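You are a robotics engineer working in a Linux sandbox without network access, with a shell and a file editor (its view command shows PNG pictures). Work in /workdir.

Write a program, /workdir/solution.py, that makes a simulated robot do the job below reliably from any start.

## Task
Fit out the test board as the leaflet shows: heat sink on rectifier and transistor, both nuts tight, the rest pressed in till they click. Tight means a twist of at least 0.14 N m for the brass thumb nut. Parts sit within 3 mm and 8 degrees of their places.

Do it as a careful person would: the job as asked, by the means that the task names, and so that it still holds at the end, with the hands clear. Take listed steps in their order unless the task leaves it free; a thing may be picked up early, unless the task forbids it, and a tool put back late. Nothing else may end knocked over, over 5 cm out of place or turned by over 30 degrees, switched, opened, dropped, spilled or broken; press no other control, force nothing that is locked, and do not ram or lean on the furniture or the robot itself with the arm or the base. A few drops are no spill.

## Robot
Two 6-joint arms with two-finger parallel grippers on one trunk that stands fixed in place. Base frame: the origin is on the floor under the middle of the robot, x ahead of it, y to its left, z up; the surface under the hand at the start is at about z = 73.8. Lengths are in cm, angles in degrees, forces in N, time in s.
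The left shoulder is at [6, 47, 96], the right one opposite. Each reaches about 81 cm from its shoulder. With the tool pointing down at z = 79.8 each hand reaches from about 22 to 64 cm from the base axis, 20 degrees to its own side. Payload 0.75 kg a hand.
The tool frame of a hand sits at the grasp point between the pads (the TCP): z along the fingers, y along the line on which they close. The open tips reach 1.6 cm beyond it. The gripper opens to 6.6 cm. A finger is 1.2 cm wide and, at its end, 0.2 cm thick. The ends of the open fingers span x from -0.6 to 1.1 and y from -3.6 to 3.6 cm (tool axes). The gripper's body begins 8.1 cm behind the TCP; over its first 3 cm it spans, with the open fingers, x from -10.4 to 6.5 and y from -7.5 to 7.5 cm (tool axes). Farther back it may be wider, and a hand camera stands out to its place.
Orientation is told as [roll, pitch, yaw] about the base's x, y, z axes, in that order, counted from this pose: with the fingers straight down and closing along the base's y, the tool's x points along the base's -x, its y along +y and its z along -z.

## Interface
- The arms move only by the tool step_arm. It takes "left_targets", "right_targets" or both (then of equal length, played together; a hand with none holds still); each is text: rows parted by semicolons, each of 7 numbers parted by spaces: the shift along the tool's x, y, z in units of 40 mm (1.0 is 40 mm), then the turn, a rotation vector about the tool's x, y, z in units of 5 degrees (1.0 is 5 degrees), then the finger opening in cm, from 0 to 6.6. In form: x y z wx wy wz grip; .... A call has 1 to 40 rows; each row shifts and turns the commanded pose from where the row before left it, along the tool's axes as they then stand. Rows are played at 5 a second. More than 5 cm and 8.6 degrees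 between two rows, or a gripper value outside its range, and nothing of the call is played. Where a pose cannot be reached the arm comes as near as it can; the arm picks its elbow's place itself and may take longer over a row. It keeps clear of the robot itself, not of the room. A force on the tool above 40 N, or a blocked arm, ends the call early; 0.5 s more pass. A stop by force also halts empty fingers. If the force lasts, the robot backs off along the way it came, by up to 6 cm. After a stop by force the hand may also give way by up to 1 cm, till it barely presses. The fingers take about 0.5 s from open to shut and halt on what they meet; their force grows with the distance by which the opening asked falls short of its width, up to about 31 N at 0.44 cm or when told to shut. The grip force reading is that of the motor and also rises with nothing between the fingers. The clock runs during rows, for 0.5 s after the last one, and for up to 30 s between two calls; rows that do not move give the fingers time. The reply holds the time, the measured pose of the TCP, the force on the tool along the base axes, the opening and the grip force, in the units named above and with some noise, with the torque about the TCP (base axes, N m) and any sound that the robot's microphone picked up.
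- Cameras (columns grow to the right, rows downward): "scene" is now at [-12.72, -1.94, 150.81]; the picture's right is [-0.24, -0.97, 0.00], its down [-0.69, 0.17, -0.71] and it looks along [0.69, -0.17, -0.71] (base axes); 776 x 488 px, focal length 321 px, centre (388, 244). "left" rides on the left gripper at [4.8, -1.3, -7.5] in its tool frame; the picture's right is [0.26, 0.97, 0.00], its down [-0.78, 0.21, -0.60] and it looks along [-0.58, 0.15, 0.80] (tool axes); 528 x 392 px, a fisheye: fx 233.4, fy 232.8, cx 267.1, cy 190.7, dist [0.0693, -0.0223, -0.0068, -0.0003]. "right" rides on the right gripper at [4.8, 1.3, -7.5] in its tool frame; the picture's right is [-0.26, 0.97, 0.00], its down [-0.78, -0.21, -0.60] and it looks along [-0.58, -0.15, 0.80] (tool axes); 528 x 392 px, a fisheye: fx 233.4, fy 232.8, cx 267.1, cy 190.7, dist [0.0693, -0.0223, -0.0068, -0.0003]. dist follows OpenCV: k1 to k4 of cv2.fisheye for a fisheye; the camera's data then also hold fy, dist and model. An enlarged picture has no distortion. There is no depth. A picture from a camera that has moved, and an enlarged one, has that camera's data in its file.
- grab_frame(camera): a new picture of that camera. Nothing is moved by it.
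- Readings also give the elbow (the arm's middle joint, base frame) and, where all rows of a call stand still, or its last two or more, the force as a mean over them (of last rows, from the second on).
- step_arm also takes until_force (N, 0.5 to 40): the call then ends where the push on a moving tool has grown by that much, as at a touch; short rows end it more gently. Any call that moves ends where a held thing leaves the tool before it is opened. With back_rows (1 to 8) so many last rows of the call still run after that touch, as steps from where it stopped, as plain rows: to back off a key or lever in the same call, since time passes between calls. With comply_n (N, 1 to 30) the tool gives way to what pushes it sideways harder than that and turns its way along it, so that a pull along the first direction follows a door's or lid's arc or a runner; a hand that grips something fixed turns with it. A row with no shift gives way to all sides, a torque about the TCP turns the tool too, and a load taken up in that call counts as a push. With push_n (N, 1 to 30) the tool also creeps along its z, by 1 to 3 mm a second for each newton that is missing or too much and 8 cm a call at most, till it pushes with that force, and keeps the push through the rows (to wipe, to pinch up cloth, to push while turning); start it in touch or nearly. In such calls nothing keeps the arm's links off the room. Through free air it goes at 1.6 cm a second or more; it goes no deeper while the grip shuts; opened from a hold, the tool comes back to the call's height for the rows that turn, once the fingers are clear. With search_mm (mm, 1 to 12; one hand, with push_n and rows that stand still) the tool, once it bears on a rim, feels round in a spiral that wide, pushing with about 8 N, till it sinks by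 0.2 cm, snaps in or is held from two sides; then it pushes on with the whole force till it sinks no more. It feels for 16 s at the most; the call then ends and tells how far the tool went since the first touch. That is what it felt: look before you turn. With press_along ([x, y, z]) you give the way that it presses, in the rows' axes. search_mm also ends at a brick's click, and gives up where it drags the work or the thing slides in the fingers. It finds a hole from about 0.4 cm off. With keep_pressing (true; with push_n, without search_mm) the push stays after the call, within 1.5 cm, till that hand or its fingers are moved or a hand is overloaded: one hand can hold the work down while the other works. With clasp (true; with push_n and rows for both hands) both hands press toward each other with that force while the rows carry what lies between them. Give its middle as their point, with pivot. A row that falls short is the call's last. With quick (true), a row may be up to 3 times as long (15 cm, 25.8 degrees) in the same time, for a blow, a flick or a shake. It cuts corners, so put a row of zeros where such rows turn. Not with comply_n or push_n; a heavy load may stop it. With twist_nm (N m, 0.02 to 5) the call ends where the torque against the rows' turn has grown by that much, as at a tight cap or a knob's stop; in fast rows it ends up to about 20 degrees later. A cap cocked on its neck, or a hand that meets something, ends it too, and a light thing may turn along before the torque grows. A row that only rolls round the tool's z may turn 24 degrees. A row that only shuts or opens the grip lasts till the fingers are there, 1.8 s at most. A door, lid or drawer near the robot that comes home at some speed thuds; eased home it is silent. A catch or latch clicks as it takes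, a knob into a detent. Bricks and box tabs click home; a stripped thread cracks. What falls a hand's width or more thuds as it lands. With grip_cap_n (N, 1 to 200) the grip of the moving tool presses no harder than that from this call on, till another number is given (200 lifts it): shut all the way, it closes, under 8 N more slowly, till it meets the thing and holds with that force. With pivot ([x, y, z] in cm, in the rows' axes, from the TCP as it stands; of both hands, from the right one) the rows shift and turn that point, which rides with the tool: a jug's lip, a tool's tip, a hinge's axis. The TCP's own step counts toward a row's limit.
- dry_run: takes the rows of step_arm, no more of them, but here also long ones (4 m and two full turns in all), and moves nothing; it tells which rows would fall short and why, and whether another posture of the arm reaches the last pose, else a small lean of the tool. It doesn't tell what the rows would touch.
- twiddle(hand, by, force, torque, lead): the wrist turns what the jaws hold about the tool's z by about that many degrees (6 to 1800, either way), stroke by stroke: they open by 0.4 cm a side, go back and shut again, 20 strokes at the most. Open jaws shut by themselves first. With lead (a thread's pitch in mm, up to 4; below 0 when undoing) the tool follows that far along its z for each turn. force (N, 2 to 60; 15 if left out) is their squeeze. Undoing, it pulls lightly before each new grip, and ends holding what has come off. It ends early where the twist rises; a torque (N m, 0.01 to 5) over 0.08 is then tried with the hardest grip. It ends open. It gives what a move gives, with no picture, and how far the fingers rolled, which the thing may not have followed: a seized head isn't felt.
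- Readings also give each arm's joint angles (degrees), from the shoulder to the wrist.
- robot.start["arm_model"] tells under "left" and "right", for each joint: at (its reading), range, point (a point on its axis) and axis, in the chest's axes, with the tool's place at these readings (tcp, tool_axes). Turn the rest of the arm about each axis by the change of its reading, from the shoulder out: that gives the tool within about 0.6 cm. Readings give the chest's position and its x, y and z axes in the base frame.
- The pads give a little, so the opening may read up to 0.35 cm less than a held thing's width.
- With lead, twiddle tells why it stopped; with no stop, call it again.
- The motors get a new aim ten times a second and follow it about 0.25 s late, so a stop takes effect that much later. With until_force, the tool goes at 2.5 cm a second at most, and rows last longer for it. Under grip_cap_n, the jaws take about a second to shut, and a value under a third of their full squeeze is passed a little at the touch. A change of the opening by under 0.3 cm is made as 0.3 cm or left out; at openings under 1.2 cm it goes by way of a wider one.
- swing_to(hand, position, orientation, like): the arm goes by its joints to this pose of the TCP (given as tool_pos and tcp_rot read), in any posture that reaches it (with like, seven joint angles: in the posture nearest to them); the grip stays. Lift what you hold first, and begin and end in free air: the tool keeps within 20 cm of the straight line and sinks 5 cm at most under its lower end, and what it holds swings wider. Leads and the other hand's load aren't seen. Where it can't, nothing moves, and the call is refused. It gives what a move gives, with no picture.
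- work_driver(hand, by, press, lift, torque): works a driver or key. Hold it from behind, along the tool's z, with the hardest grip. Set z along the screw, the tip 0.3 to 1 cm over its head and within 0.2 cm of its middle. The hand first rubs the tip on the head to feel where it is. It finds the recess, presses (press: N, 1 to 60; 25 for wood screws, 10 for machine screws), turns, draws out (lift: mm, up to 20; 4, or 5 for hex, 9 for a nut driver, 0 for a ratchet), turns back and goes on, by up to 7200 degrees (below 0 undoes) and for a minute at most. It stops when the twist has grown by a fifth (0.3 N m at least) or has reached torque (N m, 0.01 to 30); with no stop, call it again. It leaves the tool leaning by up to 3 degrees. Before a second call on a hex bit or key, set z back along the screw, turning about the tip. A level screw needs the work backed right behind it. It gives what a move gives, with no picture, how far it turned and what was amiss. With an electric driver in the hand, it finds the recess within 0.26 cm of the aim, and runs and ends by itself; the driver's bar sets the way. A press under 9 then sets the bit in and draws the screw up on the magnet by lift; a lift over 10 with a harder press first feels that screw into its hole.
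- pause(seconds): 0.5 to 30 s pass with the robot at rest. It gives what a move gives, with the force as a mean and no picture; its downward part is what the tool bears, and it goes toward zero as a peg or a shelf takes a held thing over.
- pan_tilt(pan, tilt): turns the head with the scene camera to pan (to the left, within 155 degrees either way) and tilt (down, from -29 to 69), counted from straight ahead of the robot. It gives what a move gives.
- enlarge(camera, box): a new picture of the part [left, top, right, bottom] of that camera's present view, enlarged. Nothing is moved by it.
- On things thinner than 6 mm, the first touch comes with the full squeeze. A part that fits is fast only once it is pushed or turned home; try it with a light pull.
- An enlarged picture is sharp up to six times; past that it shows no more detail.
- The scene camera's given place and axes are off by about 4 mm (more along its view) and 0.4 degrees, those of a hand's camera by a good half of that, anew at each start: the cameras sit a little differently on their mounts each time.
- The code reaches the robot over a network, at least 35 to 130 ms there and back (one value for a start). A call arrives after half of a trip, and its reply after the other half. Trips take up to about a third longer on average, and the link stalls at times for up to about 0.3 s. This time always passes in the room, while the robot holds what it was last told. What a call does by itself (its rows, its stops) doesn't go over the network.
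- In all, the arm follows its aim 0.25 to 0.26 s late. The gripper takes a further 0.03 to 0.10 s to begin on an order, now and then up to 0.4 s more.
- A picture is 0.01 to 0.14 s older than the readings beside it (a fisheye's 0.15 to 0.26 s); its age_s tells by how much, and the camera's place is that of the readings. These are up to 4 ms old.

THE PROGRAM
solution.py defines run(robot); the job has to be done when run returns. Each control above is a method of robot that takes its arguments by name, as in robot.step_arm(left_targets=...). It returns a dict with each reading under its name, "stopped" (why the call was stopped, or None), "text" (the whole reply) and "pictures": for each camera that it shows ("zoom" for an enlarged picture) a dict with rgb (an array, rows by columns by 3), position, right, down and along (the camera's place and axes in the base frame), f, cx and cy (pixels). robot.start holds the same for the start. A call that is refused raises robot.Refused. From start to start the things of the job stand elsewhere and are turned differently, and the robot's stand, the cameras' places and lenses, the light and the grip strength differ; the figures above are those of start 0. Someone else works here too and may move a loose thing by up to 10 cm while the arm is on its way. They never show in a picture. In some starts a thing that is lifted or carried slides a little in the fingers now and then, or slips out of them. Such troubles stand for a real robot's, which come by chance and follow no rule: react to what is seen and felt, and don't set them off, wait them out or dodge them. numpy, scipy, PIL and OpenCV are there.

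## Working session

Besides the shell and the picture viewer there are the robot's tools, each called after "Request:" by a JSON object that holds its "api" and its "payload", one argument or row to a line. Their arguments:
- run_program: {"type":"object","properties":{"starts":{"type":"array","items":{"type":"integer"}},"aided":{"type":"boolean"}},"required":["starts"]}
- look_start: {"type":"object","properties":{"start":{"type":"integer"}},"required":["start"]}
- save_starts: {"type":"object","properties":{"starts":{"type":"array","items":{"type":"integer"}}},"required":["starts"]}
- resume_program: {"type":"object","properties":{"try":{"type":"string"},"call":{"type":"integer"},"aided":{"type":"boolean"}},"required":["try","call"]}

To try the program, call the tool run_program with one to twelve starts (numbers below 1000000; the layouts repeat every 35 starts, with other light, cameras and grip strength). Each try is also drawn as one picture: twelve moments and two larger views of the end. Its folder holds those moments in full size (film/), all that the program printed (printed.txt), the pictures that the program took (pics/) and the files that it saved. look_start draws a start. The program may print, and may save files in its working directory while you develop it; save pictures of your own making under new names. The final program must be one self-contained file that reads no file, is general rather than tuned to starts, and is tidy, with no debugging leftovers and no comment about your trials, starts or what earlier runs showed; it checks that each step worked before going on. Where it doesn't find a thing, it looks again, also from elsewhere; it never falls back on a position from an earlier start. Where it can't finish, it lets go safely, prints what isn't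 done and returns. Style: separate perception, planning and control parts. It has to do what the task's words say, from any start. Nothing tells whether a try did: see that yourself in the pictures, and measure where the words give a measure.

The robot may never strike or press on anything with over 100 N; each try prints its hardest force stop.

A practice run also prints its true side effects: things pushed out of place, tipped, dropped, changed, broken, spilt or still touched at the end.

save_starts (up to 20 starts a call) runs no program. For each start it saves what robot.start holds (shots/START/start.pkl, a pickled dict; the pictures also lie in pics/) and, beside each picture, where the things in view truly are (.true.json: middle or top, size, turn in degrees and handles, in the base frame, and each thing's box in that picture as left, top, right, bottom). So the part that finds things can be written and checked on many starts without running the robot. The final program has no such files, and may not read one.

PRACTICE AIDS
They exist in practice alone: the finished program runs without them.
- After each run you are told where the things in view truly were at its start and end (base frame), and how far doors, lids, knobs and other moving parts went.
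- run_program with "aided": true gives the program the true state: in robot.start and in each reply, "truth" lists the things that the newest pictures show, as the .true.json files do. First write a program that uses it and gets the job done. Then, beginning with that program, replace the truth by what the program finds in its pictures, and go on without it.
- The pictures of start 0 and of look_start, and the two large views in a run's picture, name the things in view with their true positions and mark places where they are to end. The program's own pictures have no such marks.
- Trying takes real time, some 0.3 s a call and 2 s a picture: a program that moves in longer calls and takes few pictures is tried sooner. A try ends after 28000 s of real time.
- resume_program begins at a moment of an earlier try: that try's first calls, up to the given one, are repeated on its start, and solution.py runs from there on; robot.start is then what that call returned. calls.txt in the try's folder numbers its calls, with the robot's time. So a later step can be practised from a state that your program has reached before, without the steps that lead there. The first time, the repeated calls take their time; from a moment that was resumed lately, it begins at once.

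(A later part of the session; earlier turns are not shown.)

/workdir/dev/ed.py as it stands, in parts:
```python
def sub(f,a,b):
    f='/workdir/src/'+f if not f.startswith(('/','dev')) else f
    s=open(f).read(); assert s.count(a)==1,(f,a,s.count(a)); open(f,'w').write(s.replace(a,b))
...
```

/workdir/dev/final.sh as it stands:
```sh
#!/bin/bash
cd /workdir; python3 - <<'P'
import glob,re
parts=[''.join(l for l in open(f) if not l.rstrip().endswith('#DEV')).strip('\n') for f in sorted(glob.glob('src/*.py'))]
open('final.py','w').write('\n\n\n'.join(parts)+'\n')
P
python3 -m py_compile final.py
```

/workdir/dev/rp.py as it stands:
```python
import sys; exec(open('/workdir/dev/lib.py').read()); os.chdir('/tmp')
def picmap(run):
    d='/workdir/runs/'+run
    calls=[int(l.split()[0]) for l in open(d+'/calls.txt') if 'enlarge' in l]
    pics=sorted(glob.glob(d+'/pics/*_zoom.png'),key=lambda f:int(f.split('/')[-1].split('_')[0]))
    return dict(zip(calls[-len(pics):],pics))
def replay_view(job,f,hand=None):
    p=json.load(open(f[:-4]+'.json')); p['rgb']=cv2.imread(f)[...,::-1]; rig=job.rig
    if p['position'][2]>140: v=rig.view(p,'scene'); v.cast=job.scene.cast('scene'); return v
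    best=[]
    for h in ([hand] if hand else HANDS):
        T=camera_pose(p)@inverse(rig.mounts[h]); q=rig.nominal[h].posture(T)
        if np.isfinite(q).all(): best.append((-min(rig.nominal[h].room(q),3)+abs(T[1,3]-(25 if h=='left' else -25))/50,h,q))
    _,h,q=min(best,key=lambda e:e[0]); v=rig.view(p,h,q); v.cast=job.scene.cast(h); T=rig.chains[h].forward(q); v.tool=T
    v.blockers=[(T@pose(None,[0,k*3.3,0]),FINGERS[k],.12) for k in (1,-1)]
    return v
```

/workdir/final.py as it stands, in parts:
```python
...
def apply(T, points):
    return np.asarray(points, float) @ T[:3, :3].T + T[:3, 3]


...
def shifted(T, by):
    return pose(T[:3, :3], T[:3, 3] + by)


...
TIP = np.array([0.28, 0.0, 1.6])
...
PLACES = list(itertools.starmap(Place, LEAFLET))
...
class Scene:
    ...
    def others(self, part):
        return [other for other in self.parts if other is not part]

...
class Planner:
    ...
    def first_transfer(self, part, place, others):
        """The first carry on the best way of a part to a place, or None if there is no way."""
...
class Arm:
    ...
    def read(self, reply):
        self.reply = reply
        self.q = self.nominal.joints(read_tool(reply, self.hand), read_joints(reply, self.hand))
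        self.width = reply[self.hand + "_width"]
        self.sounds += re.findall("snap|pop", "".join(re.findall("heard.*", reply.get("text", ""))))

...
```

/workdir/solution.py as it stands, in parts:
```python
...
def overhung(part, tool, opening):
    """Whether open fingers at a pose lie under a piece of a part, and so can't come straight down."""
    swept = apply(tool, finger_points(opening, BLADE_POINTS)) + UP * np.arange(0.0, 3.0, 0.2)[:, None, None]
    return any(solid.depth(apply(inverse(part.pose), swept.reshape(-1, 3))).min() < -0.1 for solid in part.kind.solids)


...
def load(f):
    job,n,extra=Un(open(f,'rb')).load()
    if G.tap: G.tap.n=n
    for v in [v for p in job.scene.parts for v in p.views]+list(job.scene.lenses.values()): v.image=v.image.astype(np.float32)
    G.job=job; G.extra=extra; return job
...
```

```bash
cd /workdir && grep -n -E "heard.*pop" runs/0[45]*/log.txt | cut -c1-170; for f in $(grep -l -E "heard.*pop" runs/0[45]*/log.txt | tail -6); do echo == $f; grep -B3 -A3 -E "heard.*pop" $f | cut -c1-170; done
```

```text
runs/040_start10/log.txt:282:478   <step_arm>  heard: pop
runs/040_start10/log.txt:311:512   <step_arm>  heard: pop
runs/040_start10/log.txt:638:825   <step_arm>  heard: pop stops so far: 1, the hardest at 40 N
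runs/040_start10/log.txt:676:844   <step_arm>  heard: pop stops so far: 1, the hardest at 40 N
runs/040_start10/log.txt:828:941   <step_arm>  heard: pop stops so far: 1, the hardest at 40 N
runs/040_start3/log.txt:348:660   <step_arm>  heard: pop
runs/040_start3/log.txt:491:829   <step_arm>  heard: pop
runs/040_start3/log.txt:610:946   <step_arm>  heard: pop
runs/040_start5/log.txt:389:563   <step_arm>  heard: pop
runs/040_start7/log.txt:282:439   <step_arm>  heard: pop
runs/044_start385/log.txt:526:1035   <step_arm>  heard: pop
runs/045_start422/log.txt:802:1361   <step_arm>  heard: pop
runs/045_start426/log.txt:341:711   <step_arm>  heard: pop
runs/045_start426/log.txt:365:734   <step_arm>  heard: pop
runs/045_start428/log.txt:603:1099   <step_arm>  heard: pop
runs/045_start429/log.txt:471:1079   <step_arm>  heard: pop
runs/047_start459/log.txt:831:1331   <step_arm>  heard: pop
runs/047_start460/log.txt:587:870   <step_arm>  heard: pop
runs/047_start474/log.txt:751:950   <step_arm>  heard: pop
runs/050_start490/log.txt:391:836   <step_arm>  heard: pop
runs/050_start499/log.txt:456:1024   <step_arm>  heard: pop
== runs/045_start429/log.txt
1077  sink 15.0 [ 0.04  0.01  0.06 -0.10 -0.13 -0.33] [] true [0.00 0.00 0.04] yaw 89 tilt 1
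1078   <step_arm>  heard: snap
1078  sink 21.0 [ 0.05  0.00 -0.02 -0.54 -0.06 -0.04] ['snap'] true [0.00 0.00 0.04] yaw 90 tilt 1
1079   <step_arm>  heard: pop
1080   <step_arm>  heard: snap
1081 CHECKPOINT clock 2294 cpu 42 ['heat ', 'grey ']
1086 examine choke merit 0.68 sup 0.93 sure 9.0 [-0.09  0.09 -0.09] back 0.00 
== runs/047_start459/log.txt
1329  sink 9.0 [ 0.05 -0.03  0.06 -0.17 -0.17  0.26] [] true [0.00 0.00 0.04] yaw 90 tilt 0
1330   <step_arm>  heard: snap
1330  sink 15.0 [ 0.02 -0.02  0.01  0.20 -0.08 -0.46] ['snap'] true [0.00 0.00 0.04] yaw 89 tilt 0
1331   <step_arm>  heard: pop
1334   board left [ 0.02 -0.00  0.02 -0.09  0.11 -0.10] sup 0.91 len 52
1337   board scene [ 0.01 -0.02 -0.01  0.01  0.09 -0.03] sup 0.89 len 72
1337   board part control card [-0.02  0.00  0.15  0.46  0.10 -0.31] sd [0.02 0.02 0.02] sup 0.89 len 58.5 true [0.00 0.00 0.14] yaw 90 tilt 0
== runs/047_start460/log.txt
868   on [0.00 0.05] drop 0.48 true [0.00 0.00 0.04] yaw 90 tilt 0
869   <step_arm>  heard: snap
869  sink 9.0 [ 0.04 -0.05  0.09 -0.15 -0.46 -0.01] ['snap'] true [0.00 0.00 0.04] yaw 90 tilt 0
870   <step_arm>  heard: pop
871   <step_arm>  heard: snap
872 CHECKPOINT clock 2087 cpu 147 ['buzze', 'contr']
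877 examine fuse carrier merit 0.85 sup 0.98 sure 1.0 [ 0.14 -0.28 -0.22] back 0.00 
== runs/047_start474/log.txt
948  sink 9.0 [ 0.05 -0.03  0.12 -0.35  0.06  0.33] [] true [0.00 0.00 0.09] yaw 139 tilt 0
949   <step_arm>  heard: snap
949  sink 15.0 [ 0.04 -0.04  0.07  0.13 -0.09 -0.07] ['snap'] true [0.00 0.00 0.09] yaw 139 tilt 1
950   <step_arm>  heard: pop
953   board left [ 0.02  0.01  0.04 -0.06  0.02  0.01] sup 0.98 len 10
956   board scene [ 0.05  0.00 -0.05  0.05 -0.05  0.01] sup 0.94 len 100
956   board part purple can [-0.03 -0.02  0.09 -0.56  0.83 -0.01] sd [0.04 0.05 0.06] sup 0.93 len 14.7 true [0.00 0.00 0.09] yaw 139 tilt 0
== runs/050_start490/log.txt
834  sink 15.0 [ 0.05  0.01  0.12  0.21 -0.06  0.31] [] true [-0.10  0.00  0.04] yaw 90 tilt 2
835   <step_arm>  heard: snap
835  sink 21.0 [ 0.12 -0.01  0.01  0.09 -0.03 -0.10] ['snap'] true [0.00 0.00 0.04] yaw 90 tilt 0
836   <step_arm>  heard: pop
839   board right [-0.02  0.14  0.00  0.05 -0.03  0.11] sup 0.95 len 22
842   board scene [-0.06 -0.01  0.07  0.06 -0.09  0.03] sup 0.92 len 115
842   board part choke [ 0.02 -0.01  0.10  0.62  0.34 -0.16] sd [0.03 0.06 0.06] sup 0.87 len 36.3 true [0.00 0.00 0.14] yaw 90 tilt 0
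== runs/050_start499/log.txt
1021  sink 15.0 [ 0.07  0.01  0.15  0.27 -0.29  0.30] [] true [-0.10 -0.10  0.14] yaw 90 tilt 3
1022   <step_arm>  heard: snap
1022  sink 21.0 [ 0.09 -0.00  0.10  0.29 -0.11  0.37] ['snap'] true [-0.10  0.00  0.04] yaw 90 tilt 2
1024   <step_arm>  heard: pop
1026   board right [-0.37 -0.13  0.13 -0.28 -0.17  0.13] sup 0.73 len 16
1029   board scene [ 0.06  0.01 -0.07  0.03 -0.04 -0.02] sup 0.80 len 111
1029   board part choke [-0.04  0.02  0.01 -0.80 -0.38  0.37] sd [0.04 0.07 0.04] sup 0.84 len 39.4 true [0.00 0.00 0.14] yaw 91 tilt 0
```

```bash
cd /workdir && python - <<'E'
import glob,re
for f in sorted(glob.glob('runs/0[45]*/log.txt')):
    ev=[(int(l.split()[0]),s) for l in open(f) if 'heard' in l and '<' in l for s in re.findall('snap|pop',l)]
    cps=[int(l.split()[0]) for l in open(f) if 'CHECKPOINT' in l]
    for i,(n,s) in enumerate(ev):
        if s=='pop':
            prev=ev[i-1] if i else None; nxt=ev[i+1] if i+1<len(ev) else None
            own=prev and not any(prev[0]<=c<n for c in cps)
            print(f.split('/')[1],n,'own' if own else 'OTHER','prev',prev,'next',nxt,'resnap' if nxt and not any(n<=c<nxt[0] for c in cps) else '')
E
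ls runs | sed 's/_start.*//' | uniq -c | tail -20 | tr '\n' ' '; head -5 runs/054_start33/calls.txt; grep -c "" runs/054_start33/calls.txt; grep -l pop runs/05[34]*/calls.txt
```

```text
040_start10 478 own prev (477, 'snap') next (491, 'snap') resnap
040_start10 512 own prev (510, 'snap') next (513, 'snap') resnap
040_start10 825 OTHER prev (824, 'snap') next (844, 'pop') resnap
040_start10 844 own prev (825, 'pop') next (853, 'snap') resnap
040_start10 941 own prev (940, 'snap') next None 
040_start3 660 own prev (659, 'snap') next (670, 'snap') resnap
040_start3 829 own prev (828, 'snap') next (843, 'snap') resnap
040_start3 946 own prev (945, 'snap') next (955, 'snap') resnap
040_start5 563 OTHER prev (544, 'snap') next (572, 'snap') resnap
040_start7 439 own prev (438, 'snap') next (449, 'snap') resnap
044_start385 1035 own prev (1034, 'snap') next (1036, 'snap') resnap
045_start422 1361 own prev (1360, 'snap') next (1370, 'snap') resnap
045_start426 711 own prev (710, 'snap') next (712, 'snap') resnap
045_start426 734 own prev (733, 'snap') next (735, 'snap') resnap
045_start428 1099 own prev (1098, 'snap') next (1109, 'snap') resnap
045_start429 1079 own prev (1078, 'snap') next (1080, 'snap') resnap
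047_start459 1331 own prev (1330, 'snap') next (1340, 'snap') resnap
047_start460 870 own prev (869, 'snap') next (871, 'snap') resnap
047_start474 950 own prev (949, 'snap') next (959, 'snap') resnap
050_start490 836 own prev (835, 'snap') next (846, 'snap') resnap
050_start499 1024 own prev (1022, 'snap') next (1052, 'snap') 
      4 039       6 040       3 041      10 042      12 043      12 044      12 045       1 046      12 047       4 048       4 049      12 050       1 051       1 052      12 053      12 054       1 055       6 056       1 057       1 058 1 1.7 s swing_to
2 3.3 s swing_to
3 3.4 s grab_frame
4 4.7 s pan_tilt
5 4.8 s grab_frame
981
```

```bash
cd /workdir && grep -E "^(54[3-9]|55[0-9]|56[0-9]|57[0-4]) " runs/040_start5/log.txt | grep -v "board part" | cut -c1-170; echo; grep -E "^(102[2-9]|103[0-9]|104[0-9]|105[0-4]) " runs/050_start499/log.txt | grep -v "board part" | cut -c1-170
```

```text
543  peck [0.00 0.00] -> [-0.04  0.02] drop 0.42 [ 0.84  0.71 -0.74] true [0.00 0.00 0.14] yaw 163 tilt 1
544   <step_arm> stopped in row 11 (right hand): the held thing left the tool; the commanded pose is now the measured one heard: snap stopped in row 11 (right hand): the 
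544 MISHAP the right arm stopped: stopped in row 11 (right hand): the held thing left the tool; the commanded pose is now the measured one ['advance', 'bring', 'click', '
544 CHECKPOINT clock 1412 cpu 39 ['black', 'purpl']
549   board scene [-0.00 -0.01  0.00 -0.00  0.02 -0.02] sup 0.92 len 99
555 seen yellow capacitor [41.24 15.39 74.36] 0.88 0.3
555 seen blue can [36.54 24.95 74.50] 0.74 0.3
555 seen fuse carrier [ 28.58 -43.85  74.31] 0.64 0.4
555 seen buzzer [ 36.29 -38.77  74.45] 0.52 0.2
555 seen relay [ 44.09 -19.23  74.56] 0.5 0.5
555 seen control card [ 31.48 -11.46  74.05] 0.45 4.5
555 seen blue can [40.74 -4.65 76.86] 0.46 0.5
555 survey: missing []
557 examine blue can merit 0.49 sup 0.81 sure 1.0 [ 0.09 -0.08  0.06] 
557   flat 0.65 tilt 8.4 True true [0.00 0.00 0.04] yaw 161 tilt 0
557 plan blue can right final cost 1.5 w 1.6 lean 3 5 room 20 18
559 examine blue can merit 0.42 sup 0.80 sure 1.0 [-0.06  0.16 -0.01] 
559   flat 0.94 tilt 7.4 True true [0.00 0.00 0.04] yaw 161 tilt 0
561 arrive [-0.05 -0.10 -0.02] [-0.03  0.11 -0.11]
562 width 1.45 1.6
563   <step_arm>  heard: pop
565 in hand [ 0.14 -0.02 -0.05  0.10  2.86  0.02] sup 0.86 len 5.7
567 in hand [ 0.20  0.00 -0.08 -0.07  3.86 -0.01] sup 0.94 len 5.7
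568   board right [ 0.02 -0.01  0.11  0.08 -0.05  0.14] sup 0.93 len 25
568   board scene [ 0.01 -0.01 -0.02  0.02  0.06 -0.03] sup 0.94 len 66
568 on board blue can [ 0.04  0.01  0.09 -0.05 -0.06  0.00] sd [0.03 0.02 0.05] sup 0.89 len 8.9 true [-0.10 -0.20  1.14] yaw -33 tilt 3
569  rim [-0.39 -0.23] -> [-0.03 -0.04] z -0.04 true [-0.50 -0.30  0.64] yaw -33 tilt 1
570  peck [0.00 0.00] -> [ 0.03 -0.13] drop 0.15 [ 0.16 -0.12 -0.04] true [ 0.00 -0.10  0.44] yaw -33 tilt 1
571   on [-0.03 -0.01] drop 0.49 true [0.00 0.00 0.14] yaw -33 tilt 1
572   <step_arm>  heard: snap
572  sink 22.0 [ 0.06 -0.01 -0.03  0.43 -0.01 -0.49] ['pop', 'snap'] true [0.00 0.00 0.04] yaw -33 tilt 0

1022   <step_arm>  heard: snap
1022  sink 21.0 [ 0.09 -0.00  0.10  0.29 -0.11  0.37] ['snap'] true [-0.10  0.00  0.04] yaw 90 tilt 2
1024   <step_arm>  heard: pop
1026   board right [-0.37 -0.13  0.13 -0.28 -0.17  0.13] sup 0.73 len 16
1029   board scene [ 0.06  0.01 -0.07  0.03 -0.04 -0.02] sup 0.80 len 111
1029 in place? choke 0 [0.84 0.71 0.76 0.71 0.74] [0.68 0.76 0.71 0.78 0.90] [-0.04  0.02  0.01 -0.80 -0.38  0.37] true [0.00 0.00 0.14] yaw 91 tilt 0
1033   <step_arm> stopped in row 9 (right hand): the force on the tool passed its limit at 40 N (the readings are from after the stop); the commanded pose is now the meas
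1033 MISHAP the right arm stopped: stopped in row 9 (right hand): the force on the tool passed its limit at 40 N (the readings are from after the stop); the commanded pos
1033 CHECKPOINT clock 2327 cpu 71 ['heat ', 'trans']
1039   board scene [ 0.06  0.01 -0.07  0.03 -0.04 -0.02] sup 0.80 len 111
1047 seen fuse carrier [ 48.95 -15.30  74.29] 0.88 0.3
1047 seen black capacitor [ 51.72 -28.59  74.50] 0.84 0.0
1047 seen yellow capacitor [48.25 27.91 74.36] 0.81 0.0
1047 seen purple can [41.10 12.10 74.32] 0.81 0.3
1047 seen blue can [39.97  1.87 74.50] 0.8 0.4
1047 seen relay [ 62.60 -10.60  74.72] 0.79 0.5
1047 seen buzzer [ 43.97 -35.18  74.46] 0.75 0.5
1047 seen blue can [ 54.01 -21.62  74.53] 0.69 0.0
1047 seen black capacitor [51.64 20.84 74.48] 0.69 0.1
1047 seen grey capacitor [ 39.75 -32.65  74.81] 0.65 0.0
1047 seen control card [ 52.41 -37.68  74.05] 0.59 4.5
1047 seen transformer [ 49.07 -23.27  75.01] 0.53 4.5
1047 seen choke [64.68 -2.40 77.45] 0.65 4.5
1047 survey: missing []
1049 examine choke merit 0.50 sup 0.90 sure 9.0 [-0.06  0.12 -0.04] back 0.00 
1049   flat 0.80 tilt 3.8 True true [0.00 0.00 0.14] yaw 90 tilt 0
1052   <step_arm>  heard: snap
1052  top 21.0 [-0.39  0.57 -0.04  0.08 -0.46  1.18] ['snap'] true [0.00 0.00 0.04] yaw 90 tilt 0
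1054 CHECKPOINT clock 2372 cpu 80 ['trans', 'choke']
```

```bash
cd /workdir && cat > dev/b13.py <<'E'
exec(open('/workdir/dev/rp.py').read())
n=0
for run in sorted(glob.glob('/workdir/runs/050_*'))[:6]:
    f=sorted(glob.glob(run+'/cp*.pkl'),key=lambda f:int(f.split('cp')[-1][:-4]))[0]
    job=load(f); pl=job.planner; pl.failures={}
    for part in job.scene.parts:
        place=[p for p in PLACES if p.kind is part.kind][0]
        tr=pl.first_transfer(part,place,job.scene.others(part)); n+=1
        if not tr: print(run[-12:],part.kind.name,'NONE'); continue
        if overhung(part,tr.start@tr.grasp,min(6.6,tr.width+.9)): print(run[-12:],part.kind.name,'overhung',tr.width)
        if part.kind.name=='heat sink': print(run[-12:],'hs',apply(tr.grasp,TIP).round(1),tr.final)
print(n)
E
OMP_NUM_THREADS=1 timeout 400 python dev/b13.py; bash dev/final.sh && cp final.py solution.py && awk 'length>120' solution.py | wc -l; grep -n -E "#DEV|note\(|truth|G\.|dump\(" solution.py; python -m pyflakes solution.py 2>&1 | head; diff final_053.py solution.py | grep -c '^[<>]'; wc -l solution.py
```

```text
050_start458 hs [0.00 0.00 1.20] True
050_start459 hs [0.00 0.00 1.20] True
050_start474 hs [0.00 0.00 1.20] True
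050_start490 hs [0.00 0.10 1.20] True
050_start492 hs [0.20 0.30 1.20] True
050_start493 hs [0.00 0.00 1.20] True
108
0
python3.13: No module named pyflakes
116
2858 solution.py
```

```bash
cd /workdir && diff final_053.py solution.py; sed -n 1,30p solution.py
```

```text
6a7
> import functools
309a311
>     outer_fins = [((0, y, 1.9), (2.6, 0, 0), 6.0) for y in (-1.5, 1.5)]
311c313
<                 box_grips(1.3, 5.2, 3.6), [plate] + fins, holes)
---
>                 box_grips(1.3, 5.2, 3.6) + outer_fins, [plate] + fins, holes)
541,542c543,545
< BAG = [block((length, 13.0 - front, 2 * height), (37.5, 6.5 + front / 2, TABLE_HEIGHT - BOARD_HEIGHT))
<        for length, front, height in ((22.0, 6.6, 1.5), (33.0, 8.3, 3.5), (41.0, 11.0, 5.0))]
---
> BAG_RIM = np.array([(17.0, 13.0), (19.0, 7.1), (24.5, 5.4), (33.0, 4.6), (42.5, 4.8), (51.0, 6.6), (57.5, 13.0)])
> BAG = [Solid([(x, y + back, TABLE_HEIGHT - BOARD_HEIGHT + z) for x, y in BAG_RIM for z in (0.0, height)])
>        for back, height in ((0.0, 3.0), (1.5, 4.2), (3.5, 5.5))]
1194,1195c1197,1198
< def other_ways(features, kind, centre, height):
<     """Sightings of a part near a point for each way in which it may lie: flat or, if none fits well, leaning."""
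---
> def level_starts(features, kind, centre, height):
>     """For each way in which a part may lie, its best rough pose on a level top near a point."""
1199,1200c1202,1207
<     flat = [refined(features, kind, start, 0.2) for poses in ways.values()
<             for start, _ in best_matches(features, kind, poses, grid(1.6, 0.16))]
---
>     return [start for poses in ways.values() for start, _ in best_matches(features, kind, poses, grid(1.6, 0.16))]
> 
> 
> def other_ways(features, kind, centre, height):
>     """Sightings of a part near a point for each way in which it may lie: flat or, if none fits well, leaning."""
>     flat = [refined(features, kind, start, 0.2) for start in level_starts(features, kind, centre, height)]
1212a1220,1235
> def propped_ways(features, kind, centre, height, terrain):
>     """Sightings of a part near a point as it would come to rest on, or lean against, the things that stand there."""
>     body, sightings, reach = body_points(kind, 0.15 + kind.span / 30), [], 1.2 + kind.span / 10
>     for level in level_starts(features, kind, centre, height):
>         starts = []
>         for shift in grid(reach, reach / 3) + (centre - apply(level, kind.middle)) * (1, 1, 0):
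>             T = terrain.settled(shifted(level, shift), body, kind.middle)
>             if angle_between(T[:3, :3] @ level[2, :3], UP) > 3 or apply(T, body)[:, 2].min() > terrain.floor + 0.3:
>                 poses = turned(T, apply(T, kind.middle), UP, (0, -5, 5, -10, 10))
>                 starts += best_matches(features, kind, poses, grid(reach / 5, 0.12))
>         sightings += [refined(features, kind, T, 0.2, 0.3) for T, _ in sorted(starts, key=lambda start: -start[1])[:3]]
>     for sighting in sightings:
>         sighting.merit *= 0.87
>     return sightings
> 
> 
1410c1433
<         terrain, body = Terrain(self.rig.board, self.parts), skin(kind.solids, 0.3)
---
>         terrain, body = Terrain(self.rig.board, self.parts), body_points(kind, 0.3)
1426a1450,1469
>     def sunk(self, sighting):
>         """How surely a sighting is wrong for reaching into the board or the table, from 0 to 1."""
>         body = apply(inverse(self.rig.board) @ sighting.pose, body_points(sighting.kind, 0.6))
>         inside = np.c_[np.array(BOARD_FRAME) / 2 - np.abs(body[:, :2]), -body[:, 2]].min(1)
>         return ramp(np.maximum(inside, TABLE_HEIGHT - 0.4 - BOARD_HEIGHT - body[:, 2]).max(), 0.5, 1.0)
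> 
>     def likely_ways(self, part, features, height):
>         """The best sightings of a loose part in a close view; the worse it fits, the more ways are tried."""
>         kind, centre = part.kind, part.centre
>         options = [refined(features, kind, part.pose, 1.0)]
>         if not part.views or part.sureness < 0.9 or options[0].support < 0.8 or norm(options[0].centre - centre) > 0.45:
>             options += other_ways(features, kind, centre, height) + self.search_places(features, kind, centre)
>             best = max(options, key=lambda sighting: sighting.rank)
>             tilt = norm(difference(laid_flat(kind, best.pose), kind.levelled(best.pose))[3:])
>             if best.support < 0.88 or tilt > 10 or self.sunk(best):
>                 options += propped_ways(features, kind, centre, height, Terrain(self.rig.board, self.others(part)))
>         for sighting in options:
>             sighting.merit *= 1 - 0.6 * self.sunk(sighting)
>         return sorted(options, key=lambda sighting: -sighting.rank)[:4]
> 
1433,1437c1476
<         options = [refined(features, kind, part.pose, 1.0)]
<         if (not part.views or part.sureness < 0.9 or options[0].support < 0.8
<                 or norm(options[0].centre - part.centre) > 0.45):
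<             options += other_ways(features, kind, part.centre, height) + self.search_places(features, kind, part.centre)
<         options = sorted(options, key=lambda sighting: -sighting.rank)[:4]
---
>         options = self.likely_ways(part, features, height)
1526a1566,1572
>     def still_shows(self, part, view, board):
>         """Whether a view shows a part, by its edges and its colours, where it was; less will do after a close look."""
>         fit = self.fit_on_board([(view, board)], part, inverse(self.rig.board) @ part.pose, (0.1, 0.1, 0.1, 2, 2, 2))
>         centre = apply(fit.pose, part.kind.middle)
>         score = Features(self.screened(view, part).within(board), centre).match(part.kind, fit.pose, centre[None])[0]
>         return score > (0.1 if part.views else 0.23) and norm(centre - apply(part.place.pose, part.kind.middle)) < 0.35
> 
1538,1539c1584
<                 fit = self.fit_on_board(views, part, inverse(self.rig.board) @ part.pose, (0.1, 0.1, 0.1, 2, 2, 2))
<                 there = fit.support > 0.35 or fit.length < 4
---
>                 there = self.still_shows(part, *views[0])
1541c1586
<                 print(f"The {part.kind.name} is no longer in its place.")
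---
>                 print(f"The {part.kind.name} isn't seen in its place any more.")
1581a1627,1631
> @functools.lru_cache(maxsize=None)
> def body_points(kind, spacing):
>     return skin(kind.solids, spacing)
> 
> 
1625a1676,1685
>     def settled(self, T, body, middle):
>         """The pose in which a body, tilted about its middle and lowered onto things, has that middle lowest."""
>         centre, arms, tilt = apply(T, middle), (body - middle) @ T[:3, :3].T, np.zeros(3)
>         for reach, step in ((32.0, 8.0), (6.0, 2.0), (1.4, 0.7)):
>             tilts = tilt + grid(reach, step)
>             points = centre + arms @ Rotation.from_rotvec(-tilts, degrees=True).as_matrix()
>             lifts = -self.over(points, 0.0).min(1)
>             tilt = tilts[lifts.argmin()]
>         return pose(from_rotvec(tilt), centre + UP * lifts.min()) @ shifted(T, -centre)
> 
1651a1712,1717
> def overhung(part, tool, opening):
>     """Whether open fingers at a pose lie under a piece of a part, and so can't come straight down."""
>     swept = apply(tool, finger_points(opening, BLADE_POINTS)) + UP * np.arange(0.0, 3.0, 0.2)[:, None, None]
>     return any(solid.depth(apply(inverse(part.pose), swept.reshape(-1, 3))).min() < -0.1 for solid in part.kind.solids)
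> 
> 
1776c1842
<             near = np.linalg.norm(tools[..., :3, 3] - T[:3, 3], axis=-1) < 6
---
>             near = np.linalg.norm(tools[..., :2, 3] - T[:2, 3], axis=-1) < 6
1828c1894
<         body = skin(kind.solids, 0.4)
---
>         body = body_points(kind, 0.4)
1906c1972
<         body = apply(part.pose, skin(part.kind.solids, 0.15))
---
>         body = apply(part.pose, body_points(part.kind, 0.15))
2230c2296
<             points.append(apply(self.hold.grip, skin(self.hold.part.kind.solids, 0.5)))
---
>             points.append(apply(self.hold.grip, body_points(self.hold.part.kind, 0.5)))
2265c2331,2332
<         self.travel(arm, arm.chain.posture(shifted(tool, UP * height)), opening)
---
>         back = -1.5 * tool[:3, 2] * overhung(part, tool, opening)
>         self.travel(arm, arm.chain.posture(shifted(tool, back + UP * height)), opening)
2272c2339
<         arm.follow(arm.line(shifted(tool, UP * height), tool))
---
>         arm.follow(arm.line(shifted(tool, back + UP * height), *[shifted(tool, back)] * bool(back.any()), tool))
2444a2512
>         self.clicked.discard(place)
2756c2824,2826
<             self.checked = not self.scene.open_places()
---
>             if self.scene.open_places():
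>                 raise Mishap("the board doesn't pass its last check")
>             self.checked = True
"""Fits out the test board: finds the parts, plans grasps and regrasps, and builds it step by step.

Lengths are in cm and angles in degrees unless a name says otherwise; poses are 4x4 matrices.
"""
import contextlib
import copy
import functools
import itertools
import math
import re

import cv2
import numpy as np
from scipy.spatial import ConvexHull
from scipy.spatial.transform import Rotation

# =============================================================================================
# Geometry
# =============================================================================================

UP = np.array([0.0, 0.0, 1.0])


def turn(axis, angle):
    """Rotation matrix about 'x', 'y' or 'z'."""
    c, s = math.cos(math.radians(angle)), math.sin(math.radians(angle))
    if axis == "x":
        return np.array([[1, 0, 0], [0, c, -s], [0, s, c]])
    if axis == "y":
        return np.array([[c, 0, s], [0, 1, 0], [-s, 0, c]])
```

```bash
cd /workdir && python - <<'E'
exec(open('/workdir/dev/ed.py').read())
sub('k_skills.py','''*[shifted(tool, back)] * bool(back.any()), tool))''','''shifted(tool, back), tool))''')
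E
bash dev/final.sh && cp final.py solution.py && cp -r src src_059 && cp final.py final_059.py && cd /tmp && python -c "
import sys,time; sys.path.insert(0,'/workdir'); t=time.time(); import solution; print('import ok %.1fs'%(time.time()-t))"
```

```text
import ok 1.2s
```

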